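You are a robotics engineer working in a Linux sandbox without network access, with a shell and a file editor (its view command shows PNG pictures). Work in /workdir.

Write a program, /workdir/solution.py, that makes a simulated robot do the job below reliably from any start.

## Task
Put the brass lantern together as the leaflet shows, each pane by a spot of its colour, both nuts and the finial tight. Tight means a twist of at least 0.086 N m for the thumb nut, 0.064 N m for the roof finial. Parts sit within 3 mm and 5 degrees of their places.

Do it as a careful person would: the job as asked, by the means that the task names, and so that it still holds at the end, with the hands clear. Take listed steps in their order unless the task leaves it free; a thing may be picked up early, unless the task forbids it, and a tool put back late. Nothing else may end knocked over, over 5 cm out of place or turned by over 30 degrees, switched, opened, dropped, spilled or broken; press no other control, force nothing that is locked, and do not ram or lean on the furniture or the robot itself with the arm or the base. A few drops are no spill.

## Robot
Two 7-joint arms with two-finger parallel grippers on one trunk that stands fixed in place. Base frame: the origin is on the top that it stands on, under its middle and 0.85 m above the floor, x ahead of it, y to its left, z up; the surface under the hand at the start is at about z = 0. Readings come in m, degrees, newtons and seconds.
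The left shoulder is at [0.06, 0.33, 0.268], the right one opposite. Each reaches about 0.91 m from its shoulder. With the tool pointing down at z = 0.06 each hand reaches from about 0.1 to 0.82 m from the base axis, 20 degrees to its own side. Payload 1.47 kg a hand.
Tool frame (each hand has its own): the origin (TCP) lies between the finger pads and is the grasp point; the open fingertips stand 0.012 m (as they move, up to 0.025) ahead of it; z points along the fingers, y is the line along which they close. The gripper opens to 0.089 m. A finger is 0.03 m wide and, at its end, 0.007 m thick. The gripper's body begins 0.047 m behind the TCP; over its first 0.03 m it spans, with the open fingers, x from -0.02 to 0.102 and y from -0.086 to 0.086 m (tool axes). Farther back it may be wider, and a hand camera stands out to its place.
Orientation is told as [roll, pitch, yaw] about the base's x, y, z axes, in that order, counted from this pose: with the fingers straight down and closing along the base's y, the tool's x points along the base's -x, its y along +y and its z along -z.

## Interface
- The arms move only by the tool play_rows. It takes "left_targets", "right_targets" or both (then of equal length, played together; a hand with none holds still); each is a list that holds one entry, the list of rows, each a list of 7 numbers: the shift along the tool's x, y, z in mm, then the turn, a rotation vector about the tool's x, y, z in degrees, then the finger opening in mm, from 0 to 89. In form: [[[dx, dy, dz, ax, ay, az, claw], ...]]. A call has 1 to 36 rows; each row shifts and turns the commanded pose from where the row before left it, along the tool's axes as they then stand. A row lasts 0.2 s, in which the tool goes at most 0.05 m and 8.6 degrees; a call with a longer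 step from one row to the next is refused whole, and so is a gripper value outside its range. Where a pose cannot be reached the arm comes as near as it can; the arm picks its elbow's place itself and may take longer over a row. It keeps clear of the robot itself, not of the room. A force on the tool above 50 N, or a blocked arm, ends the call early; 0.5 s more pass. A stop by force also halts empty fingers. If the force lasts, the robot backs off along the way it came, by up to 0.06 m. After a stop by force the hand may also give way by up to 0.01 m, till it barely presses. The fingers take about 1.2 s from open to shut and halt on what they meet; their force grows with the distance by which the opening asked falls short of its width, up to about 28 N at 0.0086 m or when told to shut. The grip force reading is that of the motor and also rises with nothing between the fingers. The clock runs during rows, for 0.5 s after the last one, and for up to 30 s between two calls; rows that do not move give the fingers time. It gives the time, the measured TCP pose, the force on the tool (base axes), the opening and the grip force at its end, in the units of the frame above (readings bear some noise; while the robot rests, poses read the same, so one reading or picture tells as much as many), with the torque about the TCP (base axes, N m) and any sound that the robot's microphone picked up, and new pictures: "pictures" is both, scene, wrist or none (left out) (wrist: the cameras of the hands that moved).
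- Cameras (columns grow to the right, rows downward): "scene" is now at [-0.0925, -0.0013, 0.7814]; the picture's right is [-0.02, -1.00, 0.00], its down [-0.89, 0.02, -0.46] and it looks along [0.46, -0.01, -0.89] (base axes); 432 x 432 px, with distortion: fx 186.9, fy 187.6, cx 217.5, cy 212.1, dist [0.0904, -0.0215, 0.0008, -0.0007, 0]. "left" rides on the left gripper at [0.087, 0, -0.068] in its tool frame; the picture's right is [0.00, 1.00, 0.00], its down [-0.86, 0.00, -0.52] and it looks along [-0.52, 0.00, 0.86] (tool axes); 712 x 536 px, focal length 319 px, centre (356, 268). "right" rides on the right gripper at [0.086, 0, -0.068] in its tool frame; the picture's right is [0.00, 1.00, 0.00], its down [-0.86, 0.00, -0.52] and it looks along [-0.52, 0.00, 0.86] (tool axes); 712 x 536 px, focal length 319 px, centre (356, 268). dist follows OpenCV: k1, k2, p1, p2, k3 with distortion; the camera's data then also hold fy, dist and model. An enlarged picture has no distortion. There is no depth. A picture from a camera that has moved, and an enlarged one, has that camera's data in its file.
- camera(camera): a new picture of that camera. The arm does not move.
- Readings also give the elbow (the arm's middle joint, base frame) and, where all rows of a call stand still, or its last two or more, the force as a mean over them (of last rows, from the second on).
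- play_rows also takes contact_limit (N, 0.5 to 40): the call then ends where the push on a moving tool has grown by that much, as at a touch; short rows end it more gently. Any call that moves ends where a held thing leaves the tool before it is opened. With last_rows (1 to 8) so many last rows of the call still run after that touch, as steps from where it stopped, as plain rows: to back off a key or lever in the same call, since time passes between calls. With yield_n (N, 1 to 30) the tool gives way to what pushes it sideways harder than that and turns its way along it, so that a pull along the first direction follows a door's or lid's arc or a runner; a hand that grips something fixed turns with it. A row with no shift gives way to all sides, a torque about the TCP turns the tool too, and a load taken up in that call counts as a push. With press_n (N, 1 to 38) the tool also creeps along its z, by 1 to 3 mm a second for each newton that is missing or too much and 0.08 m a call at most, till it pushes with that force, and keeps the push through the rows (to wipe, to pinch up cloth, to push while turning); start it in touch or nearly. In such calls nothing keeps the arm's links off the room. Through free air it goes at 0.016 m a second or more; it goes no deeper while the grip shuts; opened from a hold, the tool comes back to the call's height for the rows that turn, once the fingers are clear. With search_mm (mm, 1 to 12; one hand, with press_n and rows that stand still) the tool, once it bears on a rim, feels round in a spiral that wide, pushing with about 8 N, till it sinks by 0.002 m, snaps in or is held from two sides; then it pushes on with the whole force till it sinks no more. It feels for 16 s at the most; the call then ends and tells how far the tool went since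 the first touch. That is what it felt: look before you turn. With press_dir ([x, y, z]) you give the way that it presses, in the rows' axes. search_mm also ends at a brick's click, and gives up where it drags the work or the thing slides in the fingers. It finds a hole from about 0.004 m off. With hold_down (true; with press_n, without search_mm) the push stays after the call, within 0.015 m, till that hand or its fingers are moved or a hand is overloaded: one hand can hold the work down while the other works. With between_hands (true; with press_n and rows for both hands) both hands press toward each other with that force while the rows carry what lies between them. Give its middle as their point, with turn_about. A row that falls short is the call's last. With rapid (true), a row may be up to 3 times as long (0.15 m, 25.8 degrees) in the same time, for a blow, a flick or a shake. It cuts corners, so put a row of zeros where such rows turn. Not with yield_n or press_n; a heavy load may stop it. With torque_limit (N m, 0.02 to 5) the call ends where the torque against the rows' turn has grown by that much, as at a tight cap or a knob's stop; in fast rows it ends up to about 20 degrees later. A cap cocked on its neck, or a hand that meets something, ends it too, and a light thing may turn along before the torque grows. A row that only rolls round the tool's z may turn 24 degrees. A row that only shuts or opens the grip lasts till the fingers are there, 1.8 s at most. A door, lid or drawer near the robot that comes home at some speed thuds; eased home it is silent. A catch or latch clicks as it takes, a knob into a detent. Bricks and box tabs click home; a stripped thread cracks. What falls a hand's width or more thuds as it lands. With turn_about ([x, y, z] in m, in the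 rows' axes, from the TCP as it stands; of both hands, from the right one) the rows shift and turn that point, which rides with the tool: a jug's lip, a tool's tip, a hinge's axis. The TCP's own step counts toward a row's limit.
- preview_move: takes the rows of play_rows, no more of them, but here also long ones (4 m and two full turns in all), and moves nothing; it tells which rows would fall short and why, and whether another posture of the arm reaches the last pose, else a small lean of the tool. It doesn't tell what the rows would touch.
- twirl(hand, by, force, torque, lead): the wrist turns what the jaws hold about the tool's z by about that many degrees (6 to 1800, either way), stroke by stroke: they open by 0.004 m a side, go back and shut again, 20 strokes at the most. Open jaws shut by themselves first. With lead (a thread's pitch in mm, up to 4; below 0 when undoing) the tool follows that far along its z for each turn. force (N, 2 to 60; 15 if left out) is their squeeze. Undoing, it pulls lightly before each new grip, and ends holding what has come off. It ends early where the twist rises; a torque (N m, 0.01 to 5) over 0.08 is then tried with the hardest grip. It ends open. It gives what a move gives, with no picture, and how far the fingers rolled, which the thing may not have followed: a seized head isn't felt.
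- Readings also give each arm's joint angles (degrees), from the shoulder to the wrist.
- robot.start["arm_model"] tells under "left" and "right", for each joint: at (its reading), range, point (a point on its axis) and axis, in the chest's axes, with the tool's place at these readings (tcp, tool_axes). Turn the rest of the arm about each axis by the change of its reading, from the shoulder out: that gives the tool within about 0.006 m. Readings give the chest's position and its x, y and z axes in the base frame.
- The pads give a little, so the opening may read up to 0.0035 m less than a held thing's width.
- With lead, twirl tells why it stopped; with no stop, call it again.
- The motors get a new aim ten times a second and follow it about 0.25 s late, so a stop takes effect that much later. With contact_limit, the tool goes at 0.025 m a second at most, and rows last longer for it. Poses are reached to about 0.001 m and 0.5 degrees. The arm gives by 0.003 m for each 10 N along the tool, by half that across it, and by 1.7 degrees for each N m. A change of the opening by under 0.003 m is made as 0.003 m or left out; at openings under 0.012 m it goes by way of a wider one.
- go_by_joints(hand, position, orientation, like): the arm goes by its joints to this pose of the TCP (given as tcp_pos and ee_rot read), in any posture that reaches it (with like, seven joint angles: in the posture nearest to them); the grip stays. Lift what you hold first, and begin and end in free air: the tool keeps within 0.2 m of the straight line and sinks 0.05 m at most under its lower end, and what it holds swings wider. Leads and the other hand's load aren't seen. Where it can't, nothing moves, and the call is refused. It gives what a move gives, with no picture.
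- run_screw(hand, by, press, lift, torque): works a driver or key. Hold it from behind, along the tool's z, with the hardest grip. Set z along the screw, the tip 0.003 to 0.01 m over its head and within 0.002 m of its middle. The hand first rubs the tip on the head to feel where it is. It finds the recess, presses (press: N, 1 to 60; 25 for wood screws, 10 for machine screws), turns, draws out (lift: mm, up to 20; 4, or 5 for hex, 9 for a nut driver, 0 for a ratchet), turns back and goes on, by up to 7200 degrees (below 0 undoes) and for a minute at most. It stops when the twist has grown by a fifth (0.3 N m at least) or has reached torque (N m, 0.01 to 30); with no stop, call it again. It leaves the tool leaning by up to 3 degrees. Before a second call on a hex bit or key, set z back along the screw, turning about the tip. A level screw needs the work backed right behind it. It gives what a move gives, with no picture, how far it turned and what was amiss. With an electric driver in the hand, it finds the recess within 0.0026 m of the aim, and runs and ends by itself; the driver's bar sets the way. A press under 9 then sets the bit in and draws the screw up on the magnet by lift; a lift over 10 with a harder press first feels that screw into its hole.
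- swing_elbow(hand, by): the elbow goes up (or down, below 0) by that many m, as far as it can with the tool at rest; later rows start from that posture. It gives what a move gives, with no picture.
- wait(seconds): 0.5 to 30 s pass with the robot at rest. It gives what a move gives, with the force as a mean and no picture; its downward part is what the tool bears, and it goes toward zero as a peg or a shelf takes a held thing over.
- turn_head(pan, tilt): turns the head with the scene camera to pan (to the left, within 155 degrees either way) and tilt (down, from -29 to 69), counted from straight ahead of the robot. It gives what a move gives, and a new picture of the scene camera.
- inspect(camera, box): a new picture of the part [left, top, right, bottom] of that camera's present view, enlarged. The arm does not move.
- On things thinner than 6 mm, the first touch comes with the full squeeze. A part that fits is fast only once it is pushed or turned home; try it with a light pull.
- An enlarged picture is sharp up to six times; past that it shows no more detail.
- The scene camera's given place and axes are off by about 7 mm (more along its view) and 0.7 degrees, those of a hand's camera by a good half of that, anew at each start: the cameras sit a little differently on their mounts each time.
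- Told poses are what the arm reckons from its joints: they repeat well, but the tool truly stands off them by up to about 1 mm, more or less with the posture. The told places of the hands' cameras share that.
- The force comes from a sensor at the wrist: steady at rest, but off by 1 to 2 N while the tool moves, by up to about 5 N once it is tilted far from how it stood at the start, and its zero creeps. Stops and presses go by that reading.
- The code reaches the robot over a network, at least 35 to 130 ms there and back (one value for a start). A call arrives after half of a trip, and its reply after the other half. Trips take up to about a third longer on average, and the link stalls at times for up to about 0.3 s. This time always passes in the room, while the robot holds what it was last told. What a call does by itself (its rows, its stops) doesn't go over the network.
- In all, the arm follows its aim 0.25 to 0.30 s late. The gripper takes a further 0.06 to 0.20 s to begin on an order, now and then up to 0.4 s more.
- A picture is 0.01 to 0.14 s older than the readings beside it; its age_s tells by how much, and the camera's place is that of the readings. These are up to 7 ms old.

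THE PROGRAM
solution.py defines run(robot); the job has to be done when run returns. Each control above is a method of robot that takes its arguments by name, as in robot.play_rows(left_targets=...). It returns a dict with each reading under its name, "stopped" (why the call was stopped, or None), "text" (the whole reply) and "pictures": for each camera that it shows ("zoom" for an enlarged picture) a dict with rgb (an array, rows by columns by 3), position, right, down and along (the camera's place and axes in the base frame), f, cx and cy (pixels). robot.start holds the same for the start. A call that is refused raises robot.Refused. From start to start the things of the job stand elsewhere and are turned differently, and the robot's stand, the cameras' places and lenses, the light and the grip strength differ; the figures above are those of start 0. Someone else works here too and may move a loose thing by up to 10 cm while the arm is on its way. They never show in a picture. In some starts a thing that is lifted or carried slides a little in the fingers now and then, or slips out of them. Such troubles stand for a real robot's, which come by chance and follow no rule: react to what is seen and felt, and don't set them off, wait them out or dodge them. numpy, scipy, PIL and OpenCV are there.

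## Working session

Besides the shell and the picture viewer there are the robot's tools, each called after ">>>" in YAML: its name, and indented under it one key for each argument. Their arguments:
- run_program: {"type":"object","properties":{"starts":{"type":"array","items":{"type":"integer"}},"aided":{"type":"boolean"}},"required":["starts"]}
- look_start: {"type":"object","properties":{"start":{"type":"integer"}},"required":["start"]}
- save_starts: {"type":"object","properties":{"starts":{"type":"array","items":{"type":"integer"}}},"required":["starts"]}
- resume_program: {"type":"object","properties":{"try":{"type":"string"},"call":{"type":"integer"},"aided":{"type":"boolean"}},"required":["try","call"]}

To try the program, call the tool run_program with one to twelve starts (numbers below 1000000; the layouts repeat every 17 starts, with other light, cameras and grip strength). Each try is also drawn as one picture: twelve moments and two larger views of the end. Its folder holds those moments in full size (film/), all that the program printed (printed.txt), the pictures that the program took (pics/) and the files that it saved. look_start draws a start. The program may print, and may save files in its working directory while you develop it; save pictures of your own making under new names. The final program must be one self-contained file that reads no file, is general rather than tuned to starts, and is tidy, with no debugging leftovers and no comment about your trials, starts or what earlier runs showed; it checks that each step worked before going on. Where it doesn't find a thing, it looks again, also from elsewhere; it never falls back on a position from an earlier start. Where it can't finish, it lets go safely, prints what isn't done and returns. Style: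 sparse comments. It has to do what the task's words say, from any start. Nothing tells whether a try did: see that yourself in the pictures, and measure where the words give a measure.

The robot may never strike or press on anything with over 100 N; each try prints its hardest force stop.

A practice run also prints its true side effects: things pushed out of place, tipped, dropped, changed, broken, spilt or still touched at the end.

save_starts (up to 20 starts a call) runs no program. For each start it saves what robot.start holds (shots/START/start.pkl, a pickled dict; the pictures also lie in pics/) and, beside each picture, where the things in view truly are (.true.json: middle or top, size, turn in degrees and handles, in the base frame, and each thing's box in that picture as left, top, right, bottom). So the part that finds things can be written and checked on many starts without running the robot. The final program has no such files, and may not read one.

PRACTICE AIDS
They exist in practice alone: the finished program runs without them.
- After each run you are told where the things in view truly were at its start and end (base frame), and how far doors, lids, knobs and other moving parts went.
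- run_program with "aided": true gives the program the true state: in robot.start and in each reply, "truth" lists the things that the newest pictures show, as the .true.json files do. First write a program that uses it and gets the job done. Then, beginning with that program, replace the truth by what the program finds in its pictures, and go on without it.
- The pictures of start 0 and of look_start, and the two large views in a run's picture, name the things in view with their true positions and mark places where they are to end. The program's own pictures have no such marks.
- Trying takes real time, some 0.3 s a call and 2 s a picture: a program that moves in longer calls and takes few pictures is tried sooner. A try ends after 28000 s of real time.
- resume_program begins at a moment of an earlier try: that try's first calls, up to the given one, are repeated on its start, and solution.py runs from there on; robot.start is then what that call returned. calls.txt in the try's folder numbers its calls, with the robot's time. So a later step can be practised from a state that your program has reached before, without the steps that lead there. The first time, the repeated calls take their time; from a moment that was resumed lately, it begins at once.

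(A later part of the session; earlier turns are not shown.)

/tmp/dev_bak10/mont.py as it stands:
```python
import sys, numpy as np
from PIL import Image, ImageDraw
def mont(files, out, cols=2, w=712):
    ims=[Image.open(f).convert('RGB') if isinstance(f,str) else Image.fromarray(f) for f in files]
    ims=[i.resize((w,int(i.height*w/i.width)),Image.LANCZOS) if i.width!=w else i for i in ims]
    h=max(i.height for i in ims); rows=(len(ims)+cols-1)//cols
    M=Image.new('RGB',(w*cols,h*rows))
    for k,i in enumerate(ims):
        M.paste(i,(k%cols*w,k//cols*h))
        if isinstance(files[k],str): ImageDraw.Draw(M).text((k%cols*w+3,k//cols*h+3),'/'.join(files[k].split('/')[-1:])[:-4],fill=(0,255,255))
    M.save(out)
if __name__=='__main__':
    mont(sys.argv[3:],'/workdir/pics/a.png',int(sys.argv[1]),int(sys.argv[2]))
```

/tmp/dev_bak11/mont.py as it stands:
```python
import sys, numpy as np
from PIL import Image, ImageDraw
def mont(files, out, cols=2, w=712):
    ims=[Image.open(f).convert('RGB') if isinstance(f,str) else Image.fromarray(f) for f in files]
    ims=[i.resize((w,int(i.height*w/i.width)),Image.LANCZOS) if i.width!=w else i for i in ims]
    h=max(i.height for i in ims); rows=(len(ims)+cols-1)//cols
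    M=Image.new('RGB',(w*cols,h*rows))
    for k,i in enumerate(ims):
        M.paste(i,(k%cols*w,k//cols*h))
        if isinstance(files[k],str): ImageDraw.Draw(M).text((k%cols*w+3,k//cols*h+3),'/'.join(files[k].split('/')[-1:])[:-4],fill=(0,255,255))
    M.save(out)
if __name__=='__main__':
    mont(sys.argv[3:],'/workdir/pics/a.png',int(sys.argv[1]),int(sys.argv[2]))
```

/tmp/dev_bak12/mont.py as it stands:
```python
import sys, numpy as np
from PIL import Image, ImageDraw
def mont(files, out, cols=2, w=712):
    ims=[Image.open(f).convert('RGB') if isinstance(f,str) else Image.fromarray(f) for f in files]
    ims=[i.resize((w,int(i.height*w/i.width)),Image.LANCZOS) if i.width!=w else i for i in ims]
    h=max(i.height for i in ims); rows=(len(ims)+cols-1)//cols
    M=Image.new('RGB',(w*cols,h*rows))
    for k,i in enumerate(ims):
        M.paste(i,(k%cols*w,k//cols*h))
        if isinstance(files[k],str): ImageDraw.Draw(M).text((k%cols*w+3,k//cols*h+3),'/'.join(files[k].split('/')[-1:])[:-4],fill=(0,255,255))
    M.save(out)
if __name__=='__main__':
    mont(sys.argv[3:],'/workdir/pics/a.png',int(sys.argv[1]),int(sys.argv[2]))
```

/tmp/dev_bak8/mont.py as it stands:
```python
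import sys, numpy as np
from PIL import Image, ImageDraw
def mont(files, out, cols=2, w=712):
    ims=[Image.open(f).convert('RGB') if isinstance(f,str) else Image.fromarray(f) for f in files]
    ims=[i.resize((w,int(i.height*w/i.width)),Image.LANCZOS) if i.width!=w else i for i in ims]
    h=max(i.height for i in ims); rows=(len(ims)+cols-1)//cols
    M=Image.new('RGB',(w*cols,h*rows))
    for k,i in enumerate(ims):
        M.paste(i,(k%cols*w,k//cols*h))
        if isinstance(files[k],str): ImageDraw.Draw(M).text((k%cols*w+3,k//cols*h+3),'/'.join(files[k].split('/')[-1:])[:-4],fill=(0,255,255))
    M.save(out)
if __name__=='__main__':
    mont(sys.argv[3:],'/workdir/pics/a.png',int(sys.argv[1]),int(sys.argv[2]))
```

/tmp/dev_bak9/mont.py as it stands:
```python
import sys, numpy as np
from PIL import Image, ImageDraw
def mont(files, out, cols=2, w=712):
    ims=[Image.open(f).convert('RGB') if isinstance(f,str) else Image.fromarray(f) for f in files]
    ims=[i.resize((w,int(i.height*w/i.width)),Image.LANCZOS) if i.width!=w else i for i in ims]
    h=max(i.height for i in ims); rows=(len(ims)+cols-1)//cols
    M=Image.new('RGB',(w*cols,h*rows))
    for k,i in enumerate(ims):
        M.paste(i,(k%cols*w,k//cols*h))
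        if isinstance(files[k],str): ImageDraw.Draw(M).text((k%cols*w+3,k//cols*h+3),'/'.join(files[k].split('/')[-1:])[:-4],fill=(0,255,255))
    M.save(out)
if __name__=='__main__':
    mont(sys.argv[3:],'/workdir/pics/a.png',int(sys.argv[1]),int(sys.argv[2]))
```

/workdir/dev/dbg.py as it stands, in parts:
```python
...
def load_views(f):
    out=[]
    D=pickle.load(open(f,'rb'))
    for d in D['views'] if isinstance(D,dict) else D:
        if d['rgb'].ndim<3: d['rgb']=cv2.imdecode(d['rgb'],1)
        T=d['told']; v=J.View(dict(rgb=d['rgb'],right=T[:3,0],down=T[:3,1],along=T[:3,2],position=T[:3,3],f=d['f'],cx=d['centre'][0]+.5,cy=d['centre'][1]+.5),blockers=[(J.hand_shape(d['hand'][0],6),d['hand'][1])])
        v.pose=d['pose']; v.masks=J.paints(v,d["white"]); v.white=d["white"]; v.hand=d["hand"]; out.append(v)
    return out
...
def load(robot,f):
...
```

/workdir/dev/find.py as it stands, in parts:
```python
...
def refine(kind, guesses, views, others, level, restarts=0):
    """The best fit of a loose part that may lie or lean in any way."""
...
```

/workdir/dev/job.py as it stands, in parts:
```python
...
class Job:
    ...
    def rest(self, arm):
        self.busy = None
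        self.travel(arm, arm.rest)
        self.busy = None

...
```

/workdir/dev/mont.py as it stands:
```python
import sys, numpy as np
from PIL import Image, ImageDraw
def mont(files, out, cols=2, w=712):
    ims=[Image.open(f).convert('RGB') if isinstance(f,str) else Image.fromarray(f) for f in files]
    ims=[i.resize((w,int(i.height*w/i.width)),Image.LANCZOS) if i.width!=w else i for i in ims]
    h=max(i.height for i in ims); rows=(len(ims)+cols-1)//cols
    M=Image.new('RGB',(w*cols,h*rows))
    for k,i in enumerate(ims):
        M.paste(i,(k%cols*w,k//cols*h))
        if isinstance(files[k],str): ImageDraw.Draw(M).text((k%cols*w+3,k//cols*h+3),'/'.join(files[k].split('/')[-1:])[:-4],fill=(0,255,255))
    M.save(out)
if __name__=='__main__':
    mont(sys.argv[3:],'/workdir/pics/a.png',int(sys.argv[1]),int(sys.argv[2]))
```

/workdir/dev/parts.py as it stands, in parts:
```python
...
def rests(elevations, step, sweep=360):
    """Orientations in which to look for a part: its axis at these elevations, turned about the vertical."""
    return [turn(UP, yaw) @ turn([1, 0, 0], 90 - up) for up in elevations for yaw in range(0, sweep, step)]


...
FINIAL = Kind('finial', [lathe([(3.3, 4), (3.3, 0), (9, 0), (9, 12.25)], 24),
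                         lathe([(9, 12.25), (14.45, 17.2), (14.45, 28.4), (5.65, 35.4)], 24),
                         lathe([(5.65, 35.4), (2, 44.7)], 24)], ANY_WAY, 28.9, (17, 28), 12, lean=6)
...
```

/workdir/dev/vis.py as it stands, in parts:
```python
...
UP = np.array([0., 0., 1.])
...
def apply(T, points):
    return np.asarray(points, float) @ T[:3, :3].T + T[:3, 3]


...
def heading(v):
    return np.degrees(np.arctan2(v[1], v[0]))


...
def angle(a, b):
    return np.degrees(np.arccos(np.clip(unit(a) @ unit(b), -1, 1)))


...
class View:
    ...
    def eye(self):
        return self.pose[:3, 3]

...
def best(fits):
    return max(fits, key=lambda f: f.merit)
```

```bash
cd /workdir/dev; cat vis.py | sed -n 1,312p; cat parts.py
```

```text
import collections
import contextlib
import functools
import heapq
import itertools

import cv2
import numpy as np
from scipy.linalg import block_diag
from scipy.optimize import least_squares, minimize
from scipy.spatial import cKDTree
from scipy.spatial.transform import Rotation

MM = 1e-3
UP = np.array([0., 0., 1.])
DOWN = np.diag([-1., 1., -1.])


# ---------------------------------------------------------------- geometry

def unit(v):
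    v = np.asarray(v, float)
    return v / (np.linalg.norm(v, axis=-1, keepdims=True) + 1e-12)


def turn(axis, degrees):
    return Rotation.from_rotvec(unit(axis) * np.radians(degrees)).as_matrix()


def frame(R=np.eye(3), p=(0, 0, 0)):
    T = np.eye(4)
    T[:3, :3], T[:3, 3] = R, p
    return T


def shift(x=0., y=0., z=0.):
    return frame(p=(x, y, z))


def spin(degrees):
    return frame(turn(UP, degrees))


def inv(T):
    return frame(T[:3, :3].T, -T[:3, :3].T @ T[:3, 3])


def apply(T, points):
    return np.asarray(points, float) @ T[:3, :3].T + T[:3, 3]


def twist(v):
    return frame(Rotation.from_rotvec(v[3:]).as_matrix(), v[:3])


def untwist(T):
    return np.r_[T[:3, 3], Rotation.from_matrix(T[:3, :3]).as_rotvec()]


def heading(v):
    return np.degrees(np.arctan2(v[1], v[0]))


def bearing(degrees):
    return turn(UP, degrees)[:, 0]


def wrap(degrees):
    return (degrees + 180) % 360 - 180


def angle(a, b):
    return np.degrees(np.arccos(np.clip(unit(a) @ unit(b), -1, 1)))


def apart(A, B):
    """Distance and angle between two poses."""
    step = untwist(inv(A) @ B)
    return np.linalg.norm(step[:3]), np.degrees(np.linalg.norm(step[3:]))


def near(A, B, distance, degrees=180):
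    off, turned = apart(A, B)
    return off < distance and turned <= degrees


def align(a, b):
    """The shortest rotation that takes direction a to direction b."""
    axis = np.cross(a, b)
    return turn(axis if np.linalg.norm(axis) > 1e-9 else np.cross(a, [.8, .6, 0]), angle(a, b))


def tool_axes(yaw, pitch=0., roll=0.):
    return Rotation.from_euler('xyz', [roll, pitch, yaw], degrees=True).as_matrix() @ DOWN


def spread(mm, degrees):
    """Standard deviations of a pose along and about its own axes."""
    return np.r_[np.broadcast_to(mm, 3) * MM, np.radians(np.broadcast_to(degrees, 3))]


# ---------------------------------------------------------------- shapes (mm)

def lathe(profile, sides=20):
    """Solid of revolution from (radius, height) pairs, foot first."""
    a = np.arange(sides) * 2 * np.pi / sides
    points = np.array([(r * np.cos(t), r * np.sin(t), z) for r, z in profile for t in a])
    faces = [list(range(sides))[::-1], list(range(len(points) - sides, len(points)))]
    for k, i in itertools.product(range(0, len(points) - sides, sides), range(sides)):
        j = (i + 1) % sides
        faces.append([k + i, k + j, k + sides + j, k + sides + i])
    return points * MM, faces


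def box(x, y, z):
    points = [(x[i], y[j], h) for h in z for i, j in ((0, 0), (1, 0), (1, 1), (0, 1))]
    return np.array(points) * MM, lathe([(1, 0), (1, 1)], 4)[1]


def circle(radius, z, sides=20):
    return lathe([(radius, z)], sides)[0], []


def placed(solid, T):
    return apply(T, solid[0]), solid[1]


class Shape:
    """Solids and painted rings, with the edges that a camera can see of them."""

    def __init__(self, *solids):
        self.solids = solids
        ends, normals, triangles = [], [], []
        for points, faces in solids:
            if not faces:
                ends += list(zip(points, np.roll(points, 1, 0)))
                normals += [(UP, -UP)] * len(points)
            beside = {}
            for face in faces:
                corners = points[face]
                normal = unit(np.cross(corners - corners[0], np.roll(corners, -1, 0) - corners[0]).sum(0) * 1e6)
                triangles += [corners[[0, i, i + 1]] for i in range(1, len(face) - 1)]
                for pair in zip(face, face[1:] + face[:1]):
                    beside.setdefault(tuple(sorted(pair)), []).append(normal)
            ends += [points[list(pair)] for pair in beside]
            normals += list(beside.values())
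        self.ends, self.normals, self.triangles = np.array(ends), np.array(normals), np.array(triangles)
        self.crease = (self.normals[:, 0] * self.normals[:, 1]).sum(1) < .8
        self.points = np.vstack([points for points, _ in solids])
        a, b, c = self.triangles.transpose(1, 0, 2)
        area = np.linalg.norm(np.cross(b - a, c - a), axis=1)
        random = np.random.default_rng(0)
        count = int(area.sum() / (2 * MM) ** 2) + 1
        cloud = np.einsum('ij,ijk->ik', random.dirichlet(np.ones(3), count),
                          self.triangles[random.choice(len(area), count, p=area / area.sum())])
        cloud = np.vstack([self.points, cloud])
        self.cloud = cloud[np.unique((cloud / (4 * MM)).round(), axis=0, return_index=True)[1]]


def hidden(eye, points, triangles):
    a, b, c = (triangles - eye).transpose(1, 0, 2)
    volume = (a * np.cross(b, c)).sum(1)
    front = volume < -1e-14
    a, b, c, volume = a[front], b[front], c[front], volume[front, None]
    rays = (points - eye).astype(np.float32)
    u, v, w = (rays @ (np.cross(p, q) / volume).T.astype(np.float32) for p, q in ((b, c), (c, a), (a, b)))
    beyond = 1 + .5 * MM / np.linalg.norm(rays, axis=1, keepdims=True)
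    return ((np.minimum(np.minimum(u, v), w) >= 0) & (u + v + w > beyond)).any(1)


# ---------------------------------------------------------------- pictures

def camera_pose(picture):
    axes = np.transpose([picture['right'], picture['down'], picture['along']])
    return frame(Rotation.from_matrix(axes).as_matrix(), picture['position'])


class View:
    """A picture with its camera pose and the (shape, pose) pairs that block its sight."""

    def __init__(self, picture, mount=np.eye(4), blockers=()):
        self.told = camera_pose(picture)
        self.pose = self.told @ mount
        self.f, self.centre = picture['f'], np.array([picture['cx'], picture['cy']]) - .5
        self.rgb = np.asarray(picture['rgb'])
        self.size = np.array(self.rgb.shape[1::-1])
        self.blockers = blockers
        smooth = cv2.GaussianBlur(self.rgb.astype(np.float32), (0, 0), 1.)
        light = cv2.GaussianBlur(smooth, (0, 0), 2.5) + 25
        dx, dy = (cv2.Scharr(smooth, -1, *d) / (32 * light) for d in ((1, 0), (0, 1)))
        dx, dy = (np.dstack([g.mean(2), g[..., 0] - g[..., 1], 1.5 * (g[..., 1] - g[..., 2])]) for g in (dx, dy))
        self.tensor = np.dstack([(dx * dx).sum(2), (dx * dy).sum(2), (dy * dy).sum(2)])
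        self.noise = max(2.5 * np.sqrt(np.median(self.tensor[..., 0] + self.tensor[..., 2])), .012)

    @property
    def eye(self):
        return self.pose[:3, 3]

    def project(self, points):
        p = apply(inv(self.pose), points)
        return p[..., :2] / np.maximum(p[..., 2:], MM) * self.f + self.centre

    def pixel_size(self, point):
        return max(apply(inv(self.pose), point)[2], .02) / self.f

    def shows(self, points, margin=2):
        pixels = self.project(points)
        return ((pixels > margin) & (pixels < self.size - 1 - margin)).all(-1)

    def outline(self, shape, T, count=700, others=()):
        """Points on the visible edges, and the strokes that they stand for, in the shape's own frame."""
        eye = apply(inv(T), self.eye)
        facing = ((eye - shape.ends[:, :1]) * shape.normals).sum(2) > 0
        ends = shape.ends[(facing[:, 0] != facing[:, 1]) | shape.crease & facing.any(1)]
        pixels = self.project(apply(T, ends)).clip(-self.size, 2 * self.size)
        length = np.r_[0, np.cumsum(np.linalg.norm(pixels[:, 1] - pixels[:, 0], axis=1) + 1e-9)]
        step = max(length[-1] / count, 2.)
        index, part = np.divmod(np.interp(np.arange(step / 2, length[-1], step), length, np.arange(len(length))), 1)
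        ends = ends[index.astype(int)]
        points = ends[:, 0] + part[:, None] * (ends[:, 1] - ends[:, 0])
        world = apply(T, points)
        keep = self.shows(world, 4)
        blockers = np.vstack([apply(P, s.triangles) for s, P in ((shape, T), *self.blockers, *others)])
        keep[keep] = ~hidden(self.eye, world[keep], blockers)
        return points[keep], unit(ends[keep, 1] - ends[keep, 0]) * step * self.pixel_size(T[:3, 3])

    def across(self, points, strokes):
        pixels = self.project(points)
        along = unit(self.project(points + strokes) - pixels)
        return pixels, along[:, ::-1] * [1, -1]

    def strength(self, pixels, normals):
        """Contrast across edges with these normals, in units of the picture's noise."""
        at = pixels.astype(np.float32)
        xx, xy, yy = cv2.remap(self.tensor, at[..., 0], at[..., 1], cv2.INTER_LINEAR).transpose(2, 0, 1)
        x, y = normals[..., 0], normals[..., 1]
        across = xx * x * x + 2 * xy * x * y + yy * y * y
        return np.sqrt(np.maximum(across - 3 * (xx + yy - across), 0)) / self.noise

    def edges(self, pixels, normals, reach):
        """Offsets of the picture's edges along each normal, and how clear each is."""
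        steps = np.arange(-reach - 1, reach + 2.)
        g = self.strength(pixels[:, None] + steps[:, None] * normals[:, None], normals[:, None])
        left, mid, right = g[:, :-2], g[:, 1:-1], g[:, 2:]
        peak = (mid > left) & (mid >= right)
        offsets = steps[1:-1] + peak * (right - left) / (2 * (2 * mid - left - right).clip(1e-6))
        return offsets, peak * mid ** 2 / (mid ** 2 + 2)


Fit = collections.namedtuple('Fit', 'pose share merit')


def fit(shape, T, views, prior, reach=4 * MM, others=(), pivot=np.eye(4), level=None, count=500):
    """Pose near T at which the shape's edges meet the pictures' edges, the share of them that do, and a merit.

    The merit is the length of the edges that are borne out, less a charge for all of them.
    `prior` is the spread of T in the frame `pivot`; `level` gives the height of the ground that the shape rests on.
    Each view may be off by a small slip of its own, most of all in depth.
    """
    R, expected = pivot[:3, :3].T, T
    slack = [np.block([[R, R @ np.cross(np.eye(3), pivot[:3, 3]).T], [0 * R, R]]) / prior[:, None]]
    for view in views:
        ray = (T[:3, 3] - view.eye) * .12 * MM / np.ptp(shape.points, axis=0).mean() * 2
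        slack.append(np.linalg.inv(np.linalg.cholesky((.3 * MM) ** 2 * np.eye(3) + np.outer(ray, ray))))
    slips, stiffness = np.zeros((len(views), 3)), block_diag(*slack)
    for scale in (1, .4, .15, 0):
        found, lengths = [], []
        for k, view in enumerate(views):
            P, pixel = shift(*slips[k]) @ T, view.pixel_size(T[:3, 3])
            points, strokes = view.outline(shape, P, count, others)
            if len(points) > 10:
                fine = max(.12 * MM / pixel, .8)
                width = max(reach * scale / pixel, 2.5 * fine)
                pixels, normals = view.across(apply(P, points), strokes @ T[:3, :3].T)
                edges = view.edges(pixels, normals, int(1.5 * width) + 1)
                found.append((k, points, pixels, normals, width, fine, *edges))
                lengths.append(np.linalg.norm(strokes, axis=1))
        if not found:
            return Fit(T, 0., -1.)
        for narrow in (.7, .6, .5, .4, .35, .3):
            strain = np.r_[untwist(inv(expected @ pivot) @ T @ pivot) / prior,
                           np.concatenate([s @ slip for s, slip in zip(slack[1:], slips)])]
            H, g, hits = stiffness.T @ stiffness, -stiffness.T @ strain, []
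            for k, points, pixels, normals, width, fine, offsets, clear in found:
                view, sigma = views[k], max(width * narrow, fine)
                C = inv(view.pose) @ shift(*slips[k]) @ T
                p = apply(C, points)
                gap = offsets - ((p[:, :2] / p[:, 2:] * view.f + view.centre - pixels) * normals).sum(1)[:, None]
                odds = clear * np.exp(-.5 * (gap / sigma) ** 2)
                share = odds / (odds.sum(1, keepdims=True) + .15)
                d = np.c_[normals, -(normals * p[:, :2]).sum(1) / p[:, 2]] * view.f / p[:, 2:] @ C[:3, :3]
                J = np.c_[d, np.cross(points, d), np.kron(np.eye(len(views))[k], d @ T[:3, :3].T)]
                trust = min(1, 60 / len(points)) / sigma ** 2
                H += trust * (J.T * share.sum(1)) @ J
                g += trust * J.T @ (share * gap).sum(1)
                hits.append((clear * np.exp(-.5 * (gap / (1.5 * fine)) ** 2)).max(1))
            if level is not None:
                world = apply(T, shape.cloud)
                ground = level(world)
                gaps = ground - world[:, 2]
                sigma = .5 * MM + .15 * np.ptp(ground) + .2 * abs(gaps.max())
                J = np.r_[T[2, :3], np.cross(shape.cloud[gaps > gaps.max() - MM].mean(0), T[2, :3])] / sigma
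                H[:6, :6] += np.outer(J, J)
                g[:6] += J * gaps.max() / sigma
            step = np.linalg.solve(H, g)
            T, slips = T @ twist(step[:6]), slips + step[6:].reshape(-1, 3)
    hits = np.concatenate(hits)
    return Fit(T, hits.mean(), (hits - .35) @ np.concatenate(lengths))


def best(fits):
    return max(fits, key=lambda f: f.merit)
from vis import *

# ---------------------------------------------------------------- the kit

BOARD_TOP = 12 * MM
ROD_CIRCLE, PANE_CIRCLE, SPOT_CIRCLE = 66 * MM, 57.2 * MM, 37 * MM
FLOOR, CROWN_SEAT, ROOF_SEAT, SHORT_ROD_TOP, ROD_TOP = 16 * MM, 91 * MM, 99 * MM, 104 * MM, 126 * MM
ROOF_PLATE, NECK_TOP, STUD_TOP = 14.3 * MM, 64.3 * MM, 74.6 * MM
PANE_HALF = 22 * MM
PITCH, THREAD = 1., 6 * MM
COLOURS = ('red', 'green', 'blue')


def corner(k):
    return spin(60 * k) @ shift(ROD_CIRCLE)


def side(k):
    return spin(60 * k + 30)


def base_solids():
    solids = [lathe([(81, 0), (81, 4.8)], 6), lathe([(78.2, 4.8), (78.2, 16)], 6),
              lathe([(22, 16), (22, 21.5), (19, 21.5), (17.8, 20.3), (17.8, 16.1)], 24)]
    for k in range(6):
        tip = [(2.85, 124.4), (2, 125.6)] if k % 3 == 0 else [(2.85, 100.5), (1, 103.9)]
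        solids.append(placed(lathe([(2.85, 16), *tip], 10), corner(k)))
        solids += [placed(box(x, (-22.1, 22.1), (16, 21.7)), side(k)) for x in ((49.2, 53.4), (61.4, 65.4))]
        solids.append(placed(circle(8.85, 16), side(k) @ shift(SPOT_CIRCLE)))
    return solids


def crown_solids():
    boss = lathe([(3.9, 0), (9.5, 0), (9.5, 8), (3.9, 8), (3.9, .1)], 14)
    bars = [box(x, (-27, 27), (0, 8)) for x in ((46.5, 52.5), (61.7, 67.7))]
    return [placed(boss, corner(k)) for k in range(6)] + [placed(bar, side(k)) for k in range(6) for bar in bars]


def roof_solids():
    dome = [(38 * np.cos(t), 14.3 + 35.6 * np.sin(t)) for t in np.linspace(0, 1.28, 6)]
    return [lathe([(76.6, 0), (76.6, 11.3)], 6), lathe([(78, 11.3), (78, 14.3)], 6), lathe(dome, 24),
            lathe([(11, 48.4), (11, 64.3)]), lathe([(2.9, 64.3), (2.9, 73.4), (1.7, 74.6)], 10),
            *(placed(circle(4.1, 14.3), corner(k)) for k in (0, 3))]


def pane_solids():
    rings = [box((-x, x), (-y, y), [z])[0] for x, y, z in ((20.8, .8, 0), (22, 2, 2.7), (22, 2, 90.3), (20.8, .8, 93))]
    lines = [(-20, 2.7), (20, 2.7), (20, 90.3), (-20, 90.3)], [(0, 22.5), (12.3, 46.5), (0, 70.5), (-12.3, 46.5)]
    return [(np.vstack(rings), lathe([(1, 0)] * 4, 4)[1]),
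            *((np.array([(x, y, z) for x, z in line]) * MM, []) for line in lines for y in (-2, 2))]


def rests(elevations, step, sweep=360):
    """Orientations in which to look for a part: its axis at these elevations, turned about the vertical."""
    return [turn(UP, yaw) @ turn([1, 0, 0], 90 - up) for up in elevations for yaw in range(0, sweep, step)]


class Kind:
    """A type of part, with its sizes in mm.

    It is gripped across `width` within the `band` of heights above its foot; from above, the fingertips come down to
    the height `tip`, leaning by `tilt` degrees at most. It rights itself from a tilt of `lean` degrees and looks the
    same every `symmetry` degrees.
    """

    def __init__(self, name, solids, orientations, width=0, band=(0, 0), tip=0, tilt=0, lean=0, symmetry=0,
                 reversible=False, paint='brass'):
        self.name, self.shape, self.orientations, self.paint = name, Shape(*solids), orientations, paint
        self.width, self.band, self.tip, self.lean = width * MM, np.array(band) * MM, tip * MM, lean
        self.tilt, self.symmetry, self.reversible = tilt, symmetry, reversible
        self.height = self.shape.points[:, 2].max()
        self.radius = np.linalg.norm(self.shape.points[:, :2], axis=1).max()
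        self.middle, self.large, self.flat = np.array([0, 0, self.height / 2]), self.radius > .05, paint in COLOURS


def upended(kind):
    return shift(z=kind.height) @ frame(DOWN)


ANY_WAY = [[np.eye(3)] + rests([55], 45) + rests([0], 15) + rests([25, -25], 30)]
LEVEL = [rests([90], 6, 60)]
BASE = Kind('base', base_solids(), LEVEL, 5.7, tip=86, symmetry=180)
ROOF = Kind('roof', roof_solids(), LEVEL, 22, tip=51, symmetry=180)
CROWN = Kind('crown', crown_solids(), LEVEL, 21.2, tip=1.5, symmetry=60, reversible=True)
CUP = Kind('cup', [lathe([(17, 0), (17, 24), (13.3, 24), (11.75, 22.4), (11.75, 3.5)], 24)], ANY_WAY,
           34, (0, 24), 10, tilt=16, lean=15)
CANDLE = Kind('candle', [lathe([(11, 0), (11, 50)], 24), lathe([(.6, 50), (.6, 57)], 6)], ANY_WAY,
              22, (0, 50), 28, tilt=25, lean=3, paint='wax')
COLUMN = Kind('column', [lathe([(3.6, 8), (3.6, 1), (4.5, 0), (7.45, 0), (7.45, 5.5), (6.3, 8.6), (6.3, 29.5),
                                (7.5, 37.5), (6.3, 45.5), (6.3, 66.4), (7.45, 69.5), (7.45, 75), (4.5, 75),
                                (3.6, 74), (3.6, 67)], 16)],
              [[np.eye(3)], rests([0], 10, 180) + rests([20], 15)], 15, (33, 75), 54, tilt=25, reversible=True)
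NUT = Kind('nut', [lathe([(3, 4), (3, 0), (10.35, 0), (10.35, 16), (6.5, 21), (1.95, 26)], 24)], ANY_WAY,
           20.6, (0, 16), 6, lean=22)
FINIAL = Kind('finial', [lathe([(3.3, 4), (3.3, 0), (9, 0), (9, 12.25)], 24),
                         lathe([(9, 12.25), (14.45, 17.2), (14.45, 28.4), (5.65, 35.4)], 24),
                         lathe([(5.65, 35.4), (2, 44.7)], 24)], ANY_WAY, 28.9, (17, 28), 12, lean=6)
FALLEN = rests([0], 10, 180) + rests([60, 25], 15) + [R @ turn(UP, 90) for R in rests([0], 10, 180)]
PANES = {colour: Kind(colour + ' pane', pane_solids(), [rests([90], 10, 180), FALLEN], 4, (0, 93), 82,
                      tilt=33, symmetry=180, reversible=True, paint=colour) for colour in COLOURS}
SMALL = [*PANES.values(), COLUMN, CUP, FINIAL, NUT, CANDLE]
TORQUES = {NUT: .15, FINIAL: .12}
KIT = [BASE, ROOF, CROWN, *SMALL, *PANES.values(), *[COLUMN] * 5, NUT]
ROD_TIPS = Shape(*(placed(lathe([(2.85, 107), (2.85, 124.4), (2, 125.6)], 10), corner(k)) for k in (0, 3)))
ROOF_HOLES = Shape(*(placed(lathe([(4.1, 14.3), (4.1, 14.4)]), corner(k)) for k in (0, 3)))
STUD = Shape(lathe([(2.85, -10), (2.85, -1.3), (2, 0)], 16))
RACK = Shape(*(box((-25, 25), (y - 3, y + 3), (0, 14)) for y in (-5.5, 5.5)))
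PEG = Shape(lathe([(3, 0), (3, 12), (1.8, 14)], 8))
RAILS = Shape(*(box((x - 5, x + 5), (-78, 78), (-8, 0)) for x in (-27, 27)))
```

```bash
cd /workdir/runs/058_start135; ls | tr '\n' ' ' | cut -c1-1500; echo; grep -n "finial" log.txt | tail -40 | cut -c1-220
```

```text
calls.txt film film.png log.txt o001.jpg o001.pkl o002.jpg o002.pkl o003.jpg o003.pkl o004.jpg o004.pkl o005.jpg o005.pkl o006.jpg o006.pkl o007.jpg o007.pkl o008.jpg o008.pkl o009.jpg o009.pkl o010.jpg o010.pkl o011.jpg o011.pkl o012.jpg o012.pkl o013.jpg o013.pkl o014.jpg o014.pkl o015.jpg o015.pkl o016.jpg o016.pkl o017.jpg o017.pkl o018.jpg o018.pkl o019.jpg o019.pkl o020.jpg o020.pkl o021.jpg o021.pkl o022.jpg o022.pkl o023.jpg o023.pkl o024.jpg o024.pkl o025.jpg o025.pkl o026.jpg o026.pkl o027.jpg o027.pkl o028.jpg o028.pkl o029.jpg o029.pkl o030.jpg o030.pkl o031.jpg o031.pkl o032.jpg o032.pkl o033.jpg o033.pkl o034.jpg o034.pkl o035.jpg o035.pkl o036.jpg o036.pkl o037.jpg o037.pkl o038.jpg o038.pkl o039.jpg o039.pkl o040.jpg o040.pkl o041.jpg o041.pkl o042.jpg o042.pkl o043.jpg o043.pkl o044.jpg o044.pkl o045.jpg o045.pkl o046.jpg o046.pkl o047.jpg o047.pkl o048.jpg o048.pkl o049.jpg o049.pkl o050.jpg o050.pkl o051.jpg o051.pkl o052.jpg o052.pkl o053.jpg o053.pkl o054.jpg o054.pkl o055.jpg o055.pkl o056.jpg o056.pkl o057.jpg o057.pkl o058.jpg o058.pkl o059.jpg o059.pkl o060.jpg o060.pkl o061.jpg o061.pkl o062.jpg o062.pkl o063.jpg o063.pkl o064.jpg o064.pkl o065.jpg o065.pkl o066.jpg o066.pkl o067.jpg o067.pkl o068.jpg o068.pkl o069.jpg o069.pkl o070.jpg o070.pkl o071.jpg o071.pkl o072.jpg o072.pkl o073.jpg o073.pkl o074.jpg o074.pkl o075.jpg o075.pkl o076.jpg o076.pkl o077.jpg o077.pkl o078.jpg o078.pkl o079.jpg o079.pkl o080.jpg o080.pkl o081.jpg o081.pkl o082.jpg o

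60:265/508 search [('finial', ([0.157, -0.453, 0.014], 91, 166)) ('column', ([0.204, 0.214, 0.051], 11, 82))] 
252:940/2208 sight finial [0.1568 -0.4513 0.0144] d [0.0000 0.0022 0.0001] tilt 89.41 0.6334 0.8875 #101
253:943/2212 sight finial [0.1567 -0.4519 0.0144] d [-0.0001 -0.0006 0.0000] tilt 89.85 0.6764 0.7722 #102
254:943/2212 plan move finial right None [-0.4883 0.1173 -0.8648] [0.3329 -0.4021 0.0264] [0.0 1.0 0.0] 19.65 
255:947/2252 sight finial [0.1568 -0.4519 0.0143] d [0.0001 0.0000 -0.0002] tilt 90.18 0.7083 0.8431 #103
256:950/2258 grip finial 0.0284 [0.1 0.4 0.6 0.3 0.2 -0.1] 
260:983/2314 search [('finial', ([0.382, -0.471, 0.023], 37, -53))] 
262:986/2325 sight finial [0.3820 -0.4727 0.0230] d [-0.0002 -0.0015 -0.0000] tilt 36.97 0.3352 0.7956 #104
263:989/2332 sight finial [0.3828 -0.4744 0.0192] d [0.0008 -0.0017 -0.0038] tilt 37.79 0.2533 0.7467 #105
264:989 setback: the finial is not where it was 
265:1016/2377 search [('finial', ([0.383, -0.472, 0.023], 39, -61))] 
267:1020/2387 sight finial [0.3820 -0.4728 0.0230] d [-0.0009 -0.0006 0.0003] tilt 36.24 0.339 0.7984 #106
268:1022/2393 sight finial [0.3829 -0.4741 0.0203] d [0.0009 -0.0013 -0.0028] tilt 36.94 0.2666 0.7329 #107
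269:1022 setback: the finial is not where it was 
270:1048/2440 search [('finial', ([0.382, -0.472, 0.023], 39, -55))] 
272:1051/2452 sight finial [0.3825 -0.4735 0.0206] d [0.0002 -0.0017 -0.0020] tilt 50.43 0.4917 0.7394 #108
273:1054/2458 sight finial [0.3836 -0.4764 0.0151] d [0.0011 -0.0029 -0.0055] tilt 87.27 0.2866 0.8348 #109
274:1054 setback: the finial is not where it was 
275:1082/2502 search [('finial', ([0.383, -0.472, 0.023], 39, -62))] 
277:1086/2512 sight finial [0.3819 -0.4730 0.0229] d [-0.0011 -0.0010 0.0002] tilt 37.08 0.3155 0.7902 #110
278:1088/2517 sight finial [0.3827 -0.4741 0.0203] d [0.0008 -0.0011 -0.0026] tilt 36.4 0.2714 0.732 #111
279:1088 setback: the finial is not where it was 
280:1114/2564 search [('finial', ([0.315, -0.602, 0.023], 4, -156))] 
282:1114/2564 plan seat finial right 23.94 -82.54 cost 7.382 tilt 0.0001146 
283:1120/2581 sight finial [0.3125 -0.6088 0.0156] d [-0.0028 -0.0067 -0.0072] tilt 104.4 0.07022 0.4723 #112
284:1120 setback: the finial is not where it was 
285:1146/2626 search [('finial', ([0.383, -0.472, 0.023], 39, -61))] 
287:1150/2636 sight finial [0.3820 -0.4728 0.0230] d [-0.0010 -0.0004 0.0002] tilt 37.07 0.343 0.8041 #113
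288:1152/2641 sight finial [0.3835 -0.4765 0.0151] d [0.0015 -0.0037 -0.0078] tilt 84.03 0.272 0.8548 #114
289:1152 setback: the finial is not where it was 
290:1177/2686 search [('finial', ([0.383, -0.472, 0.023], 37, -62))] 
292:1180/2697 sight finial [0.3819 -0.4727 0.0230] d [-0.0007 -0.0008 -0.0000] tilt 36.55 0.3446 0.8007 #115
293:1182/2703 sight finial [0.3824 -0.4735 0.0216] d [0.0005 -0.0008 -0.0013] tilt 36.82 0.2385 0.7443 #116
294:1182 setback: the finial is not where it was 
295:1185 not done: finial 
```

```bash
cd /workdir/runs/058_start135; python ../../dev/mont.py 3 420 o104.jpg o105.jpg o108.jpg o109.jpg o113.jpg o114.jpg; ls state* | tail -3; ls views* | tail -8
```

```text
state1114.pkl
state1146.pkl
state1177.pkl
views0906.pkl
views0983.pkl
views1016.pkl
views1048.pkl
views1082.pkl
views1114.pkl
views1146.pkl
views1177.pkl
```

View /workdir/pics/a.png

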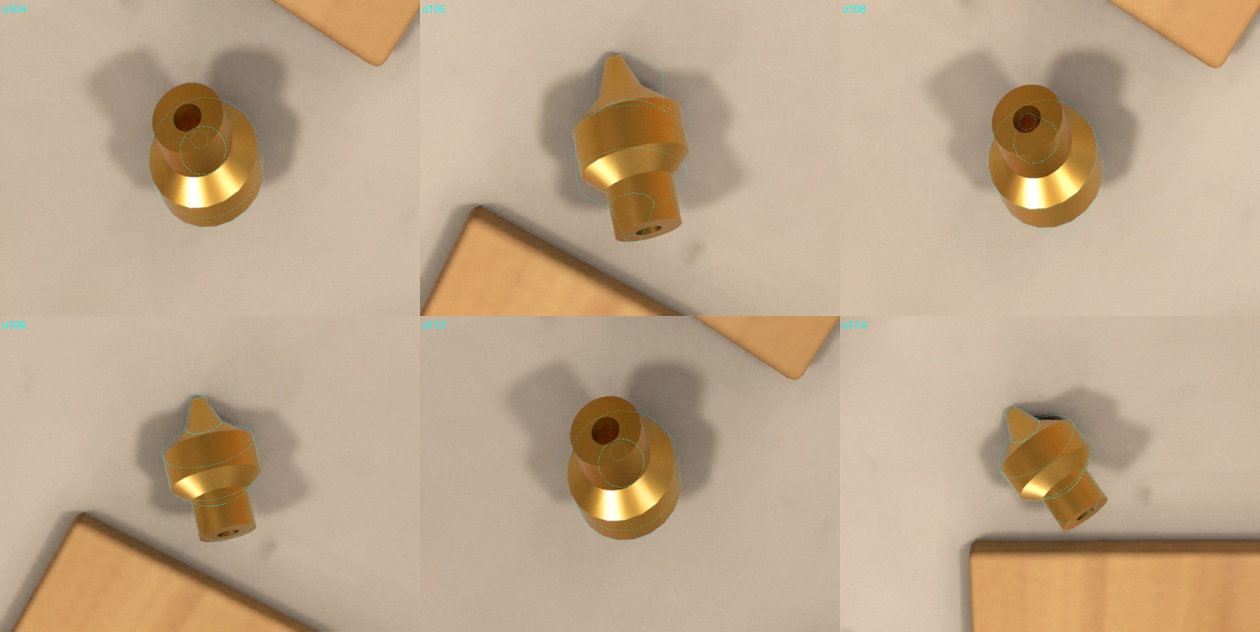

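```bash
cd /workdir/dev; cp -r /workdir/dev /tmp/dev_bak13 2>/dev/null; cat t_plan.py; cat t_mc.py; cat > t_135.py <<'E'
from dbg import *
from job import *
import builtins
R='/workdir/runs/058_start135/'
board=pickle.load(open(R+'state1177.pkl','rb'))['job']['board']
for ns in ([104],[105,104],[108],[109,108],[113],[114,113]):
    vs=[load_views(R+'o%03d.pkl'%n)[0] for n in ns]; D=pickle.load(open(R+'o%03d.pkl'%ns[0],'rb')); T=D['T']
    B=min((p for k,p,s in D['before'] if k=='finial' and p is not None),key=lambda p:np.linalg.norm((p-T)[:3,3]))
    t=time.time()
    f0=refine(FINIAL,[B],vs,[],board.level,5)
    g=[board.rest(FINIAL,R_,apply(B,FINIAL.shape.cloud).mean(0)[:2]) for R_ in (np.eye(3),*rests([0,-38],30))]
    P,s,_=best([f0,refine(FINIAL,g,vs,[],board.level)])
    builtins.print(ns,round(f0.share,2),apply(P,FINIAL.middle)*1e3,round(angle(P[:3,2],UP),1),round(heading(P[:3,2]),1),round(s,2),round(time.time()-t,1))
E
python t_135.py
```

```text
from dbg import *
import job as J
from job import *
del print
class Fake:
    Refused=Exception; start=None
OUT=[]
def lg(*a,**k):
    if a[0]=='plan seat':
        if VERB or a[-1]>1 or a[-3]>9: OUT.append('%s:%s%s$%.0f'%(a[1],a[2][0],'/%.0f'%a[-1] if a[-1]>1 else '',a[-3]))
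    elif a[0]=='plan move': OUT.append('MOVE(%s %s %s z%.2f->%.0f,%.0f %s $%.0f)'%(a[1],a[2][0],a[3],a[4][2],*a[5][:2]*1e3,'up' if abs(a[6][2])>.7 else 'lie',a[7]))
    elif a[0]=='plan base': OUT.append('BASE(%s %.0f,%.0f)'%(a[1][0],*a[2][:2]*1e3))
builtins.log=lg; VERB=0
LAST=[0]
def pick(self,arm,part,grasp,views=()): self.busy=arm; LAST[0]=grasp; return Load(arm,part,grasp)
def insert(self,load,seat,entry): p=load.part; p.seat=seat; p.pose=self.base.pose@seat; p.tight=True
def set_down(self,load,goal):
    part=load.part
    if .8 < goal[2, 2] < .999 and part.kind.lean: goal = self.board.rest(part.kind, align(goal[:3, 2], UP) @ goal[:3, :3], goal[:2, 3])
    part.pose = canonical(part.kind, goal)
def drag(self,part,arm,T,step): part.pose=step@part.pose; OUT.append('DRAG(%s %s %s)'%(part.kind.name,arm.name,(step[:2,3]*1e3).round()))
Job.drag=drag; Job.pick=pick; Job.insert=Job.screw_on=insert; Job.set_down=set_down; Job.examine=lambda s,p:[]; Job.sight_lantern=Job.search=Job.overview=lambda *a:None
J.PATIENCE=4
for f in sys.argv[1:]:
    job=load(Fake(),'states/state%04d.pkl'%int(f) if f.isdigit() else f); OUT.clear(); t=time.process_time()
    job.parts=[p for p in job.parts if p.pose is not None]
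    job.assemble(); print(f,'%.0fs'%(time.process_time()-t),' '.join(OUT),[p.kind.name for p in job.unfinished()] or '',flush=True)
"""t_mc.py SEED N: random hemmed-in places for round parts; offline plan"""
import sys; seed,N=map(int,sys.argv[1:3]); ONLY=[int(x) for x in sys.argv[3:]]; sys.argv=sys.argv[:1]
from t_plan import *
J.PATIENCE=1; J.print=lambda *a:None
def case(i):
    rng=np.random.default_rng(i); L=rng.integers(17)
    job=load(Fake(),'states/state%04d.pkl'%L); job.parts=[p for p in job.parts if p.pose is not None]
    job.fixtures=job.find_fixtures()
    for p in job.parts: p.turned=0
    kind=[NUT,NUT,FINIAL,FINIAL,CUP,CANDLE,COLUMN,COLUMN][rng.integers(8)]
    if os.environ.get("K"): kind=globals()[os.environ["K"]]
    if job.base_unsteady():
        job.base.pose=frame(align(job.base.pose[:3,2],UP)@job.base.pose[:3,:3],apply(job.board.pose,(0,0,BOARD_TOP)))
        job.parts=[p for p in job.parts if p is job.base or p.kind in(NUT,FINIAL) or not near(p.pose,job.base.pose,.11)]
        job.parts=[p for p in job.parts if p is job.base or not near(p.pose,job.base.pose,.1)]
    mine=[p for p in job.parts if p.kind is kind]
    if not mine: return None
    part=mine[rng.integers(len(mine))]
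    for step in STEPS:
        for p in job.parts:
            if p.kind in step and p is not part and job.seats(p.kind): p.seat=job.seats(p.kind)[0][0]; p.pose=job.base.pose@p.seat; p.tight=True
        if kind in step: break
    tree=cKDTree(job.obstacles(part)); c0=apply(part.pose,kind.middle)
    def place(xy,R):
        T=job.board.rest(kind,R,xy); T[:2,3]+=xy-apply(T,kind.middle)[:2]; cl=apply(T,kind.shape.cloud); ins=job.board.inside(cl); m=job.board.inside(apply(T,kind.middle))
        ok=tree.query(cl)[0].min()>1.5*MM and (m>.008 or ins.max()<-.0005) and job.board.pose[0,3]-.2<cl[:,0].min() and cl[:,0].max()<job.board.pose[0,3]+.165
        ok=ok and all(np.linalg.norm(cl[:,:2]-a.shoulder[:2],axis=1).min()>.075 for a in job.arms) and np.linalg.norm(xy-job.base.pose[:2,3])>.08
        ok=ok and not(cl[:,0].max()>job.board.pose[0,3]+.13 and cl[:,1].max()>job.board.pose[1,3]+.08) and abs(xy[1]-job.board.pose[1,3])<.46
        return T if ok else None
    for _ in range(200):
        xy=c0[:2]+bearing(rng.uniform(0,360))[:2]*.1*np.sqrt(rng.uniform()); yaw=rng.uniform(0,360); R=turn(UP,yaw)@turn([0,1,0],-90)
        if (T:=place(xy,R)) is not None: break
    else: return None
    roll=rng.uniform()<.7
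    for _ in range(40*roll):
        xy=xy+bearing(yaw+90)[:2]*.002
        if (P:=place(xy,R)) is None: break
        T=P
    part.pose=canonical(kind,T); part.rank=-5
    return job,part,L
if __name__=='__main__':
  for i in ONLY or range(seed,seed+N):
    if not (c:=case(i)): continue
    job,part,L=c; OUT.clear(); t=time.process_time(); m=apply(part.pose,part.kind.middle); ax=heading(part.pose[:3,2])
    try:
        for _ in range(7):
            if part.seat is None and not (part.moves and not OUT[-1].startswith('DRAG')): job.advance(part)
    except Setback as e: OUT.append('FAIL')
    print(i,'L%d'%L,part.kind.name,(m*1e3).round(),'ax%.0f'%ax,'in%.0f'%(job.board.inside(m)*1e3),'%.0fs'%(time.process_time()-t),' '.join(OUT),'NOTDONE'*('FAIL' in OUT),flush=True)
[104] 0.34 [ 383.3838 -475.4385   15.0108] 128.5 -44.3 0.76 1.2
[105, 104] 0.25 [ 383.5159 -475.6518   14.5182] 128.2 -44.0 0.74 2.3
[108] 0.49 [ 383.4506 -475.2814   14.9767] 128.4 -44.2 0.76 1.2
[109, 108] 0.27 [ 383.3265 -475.6231   14.5026] 128.3 -44.1 0.75 1.9
[113] 0.34 [ 383.4652 -475.5298   14.9871] 128.4 -44.2 0.76 1.3
[114, 113] 0.26 [ 383.0678 -475.5427   15.0013] 128.2 -44.1 0.75 1.9
```

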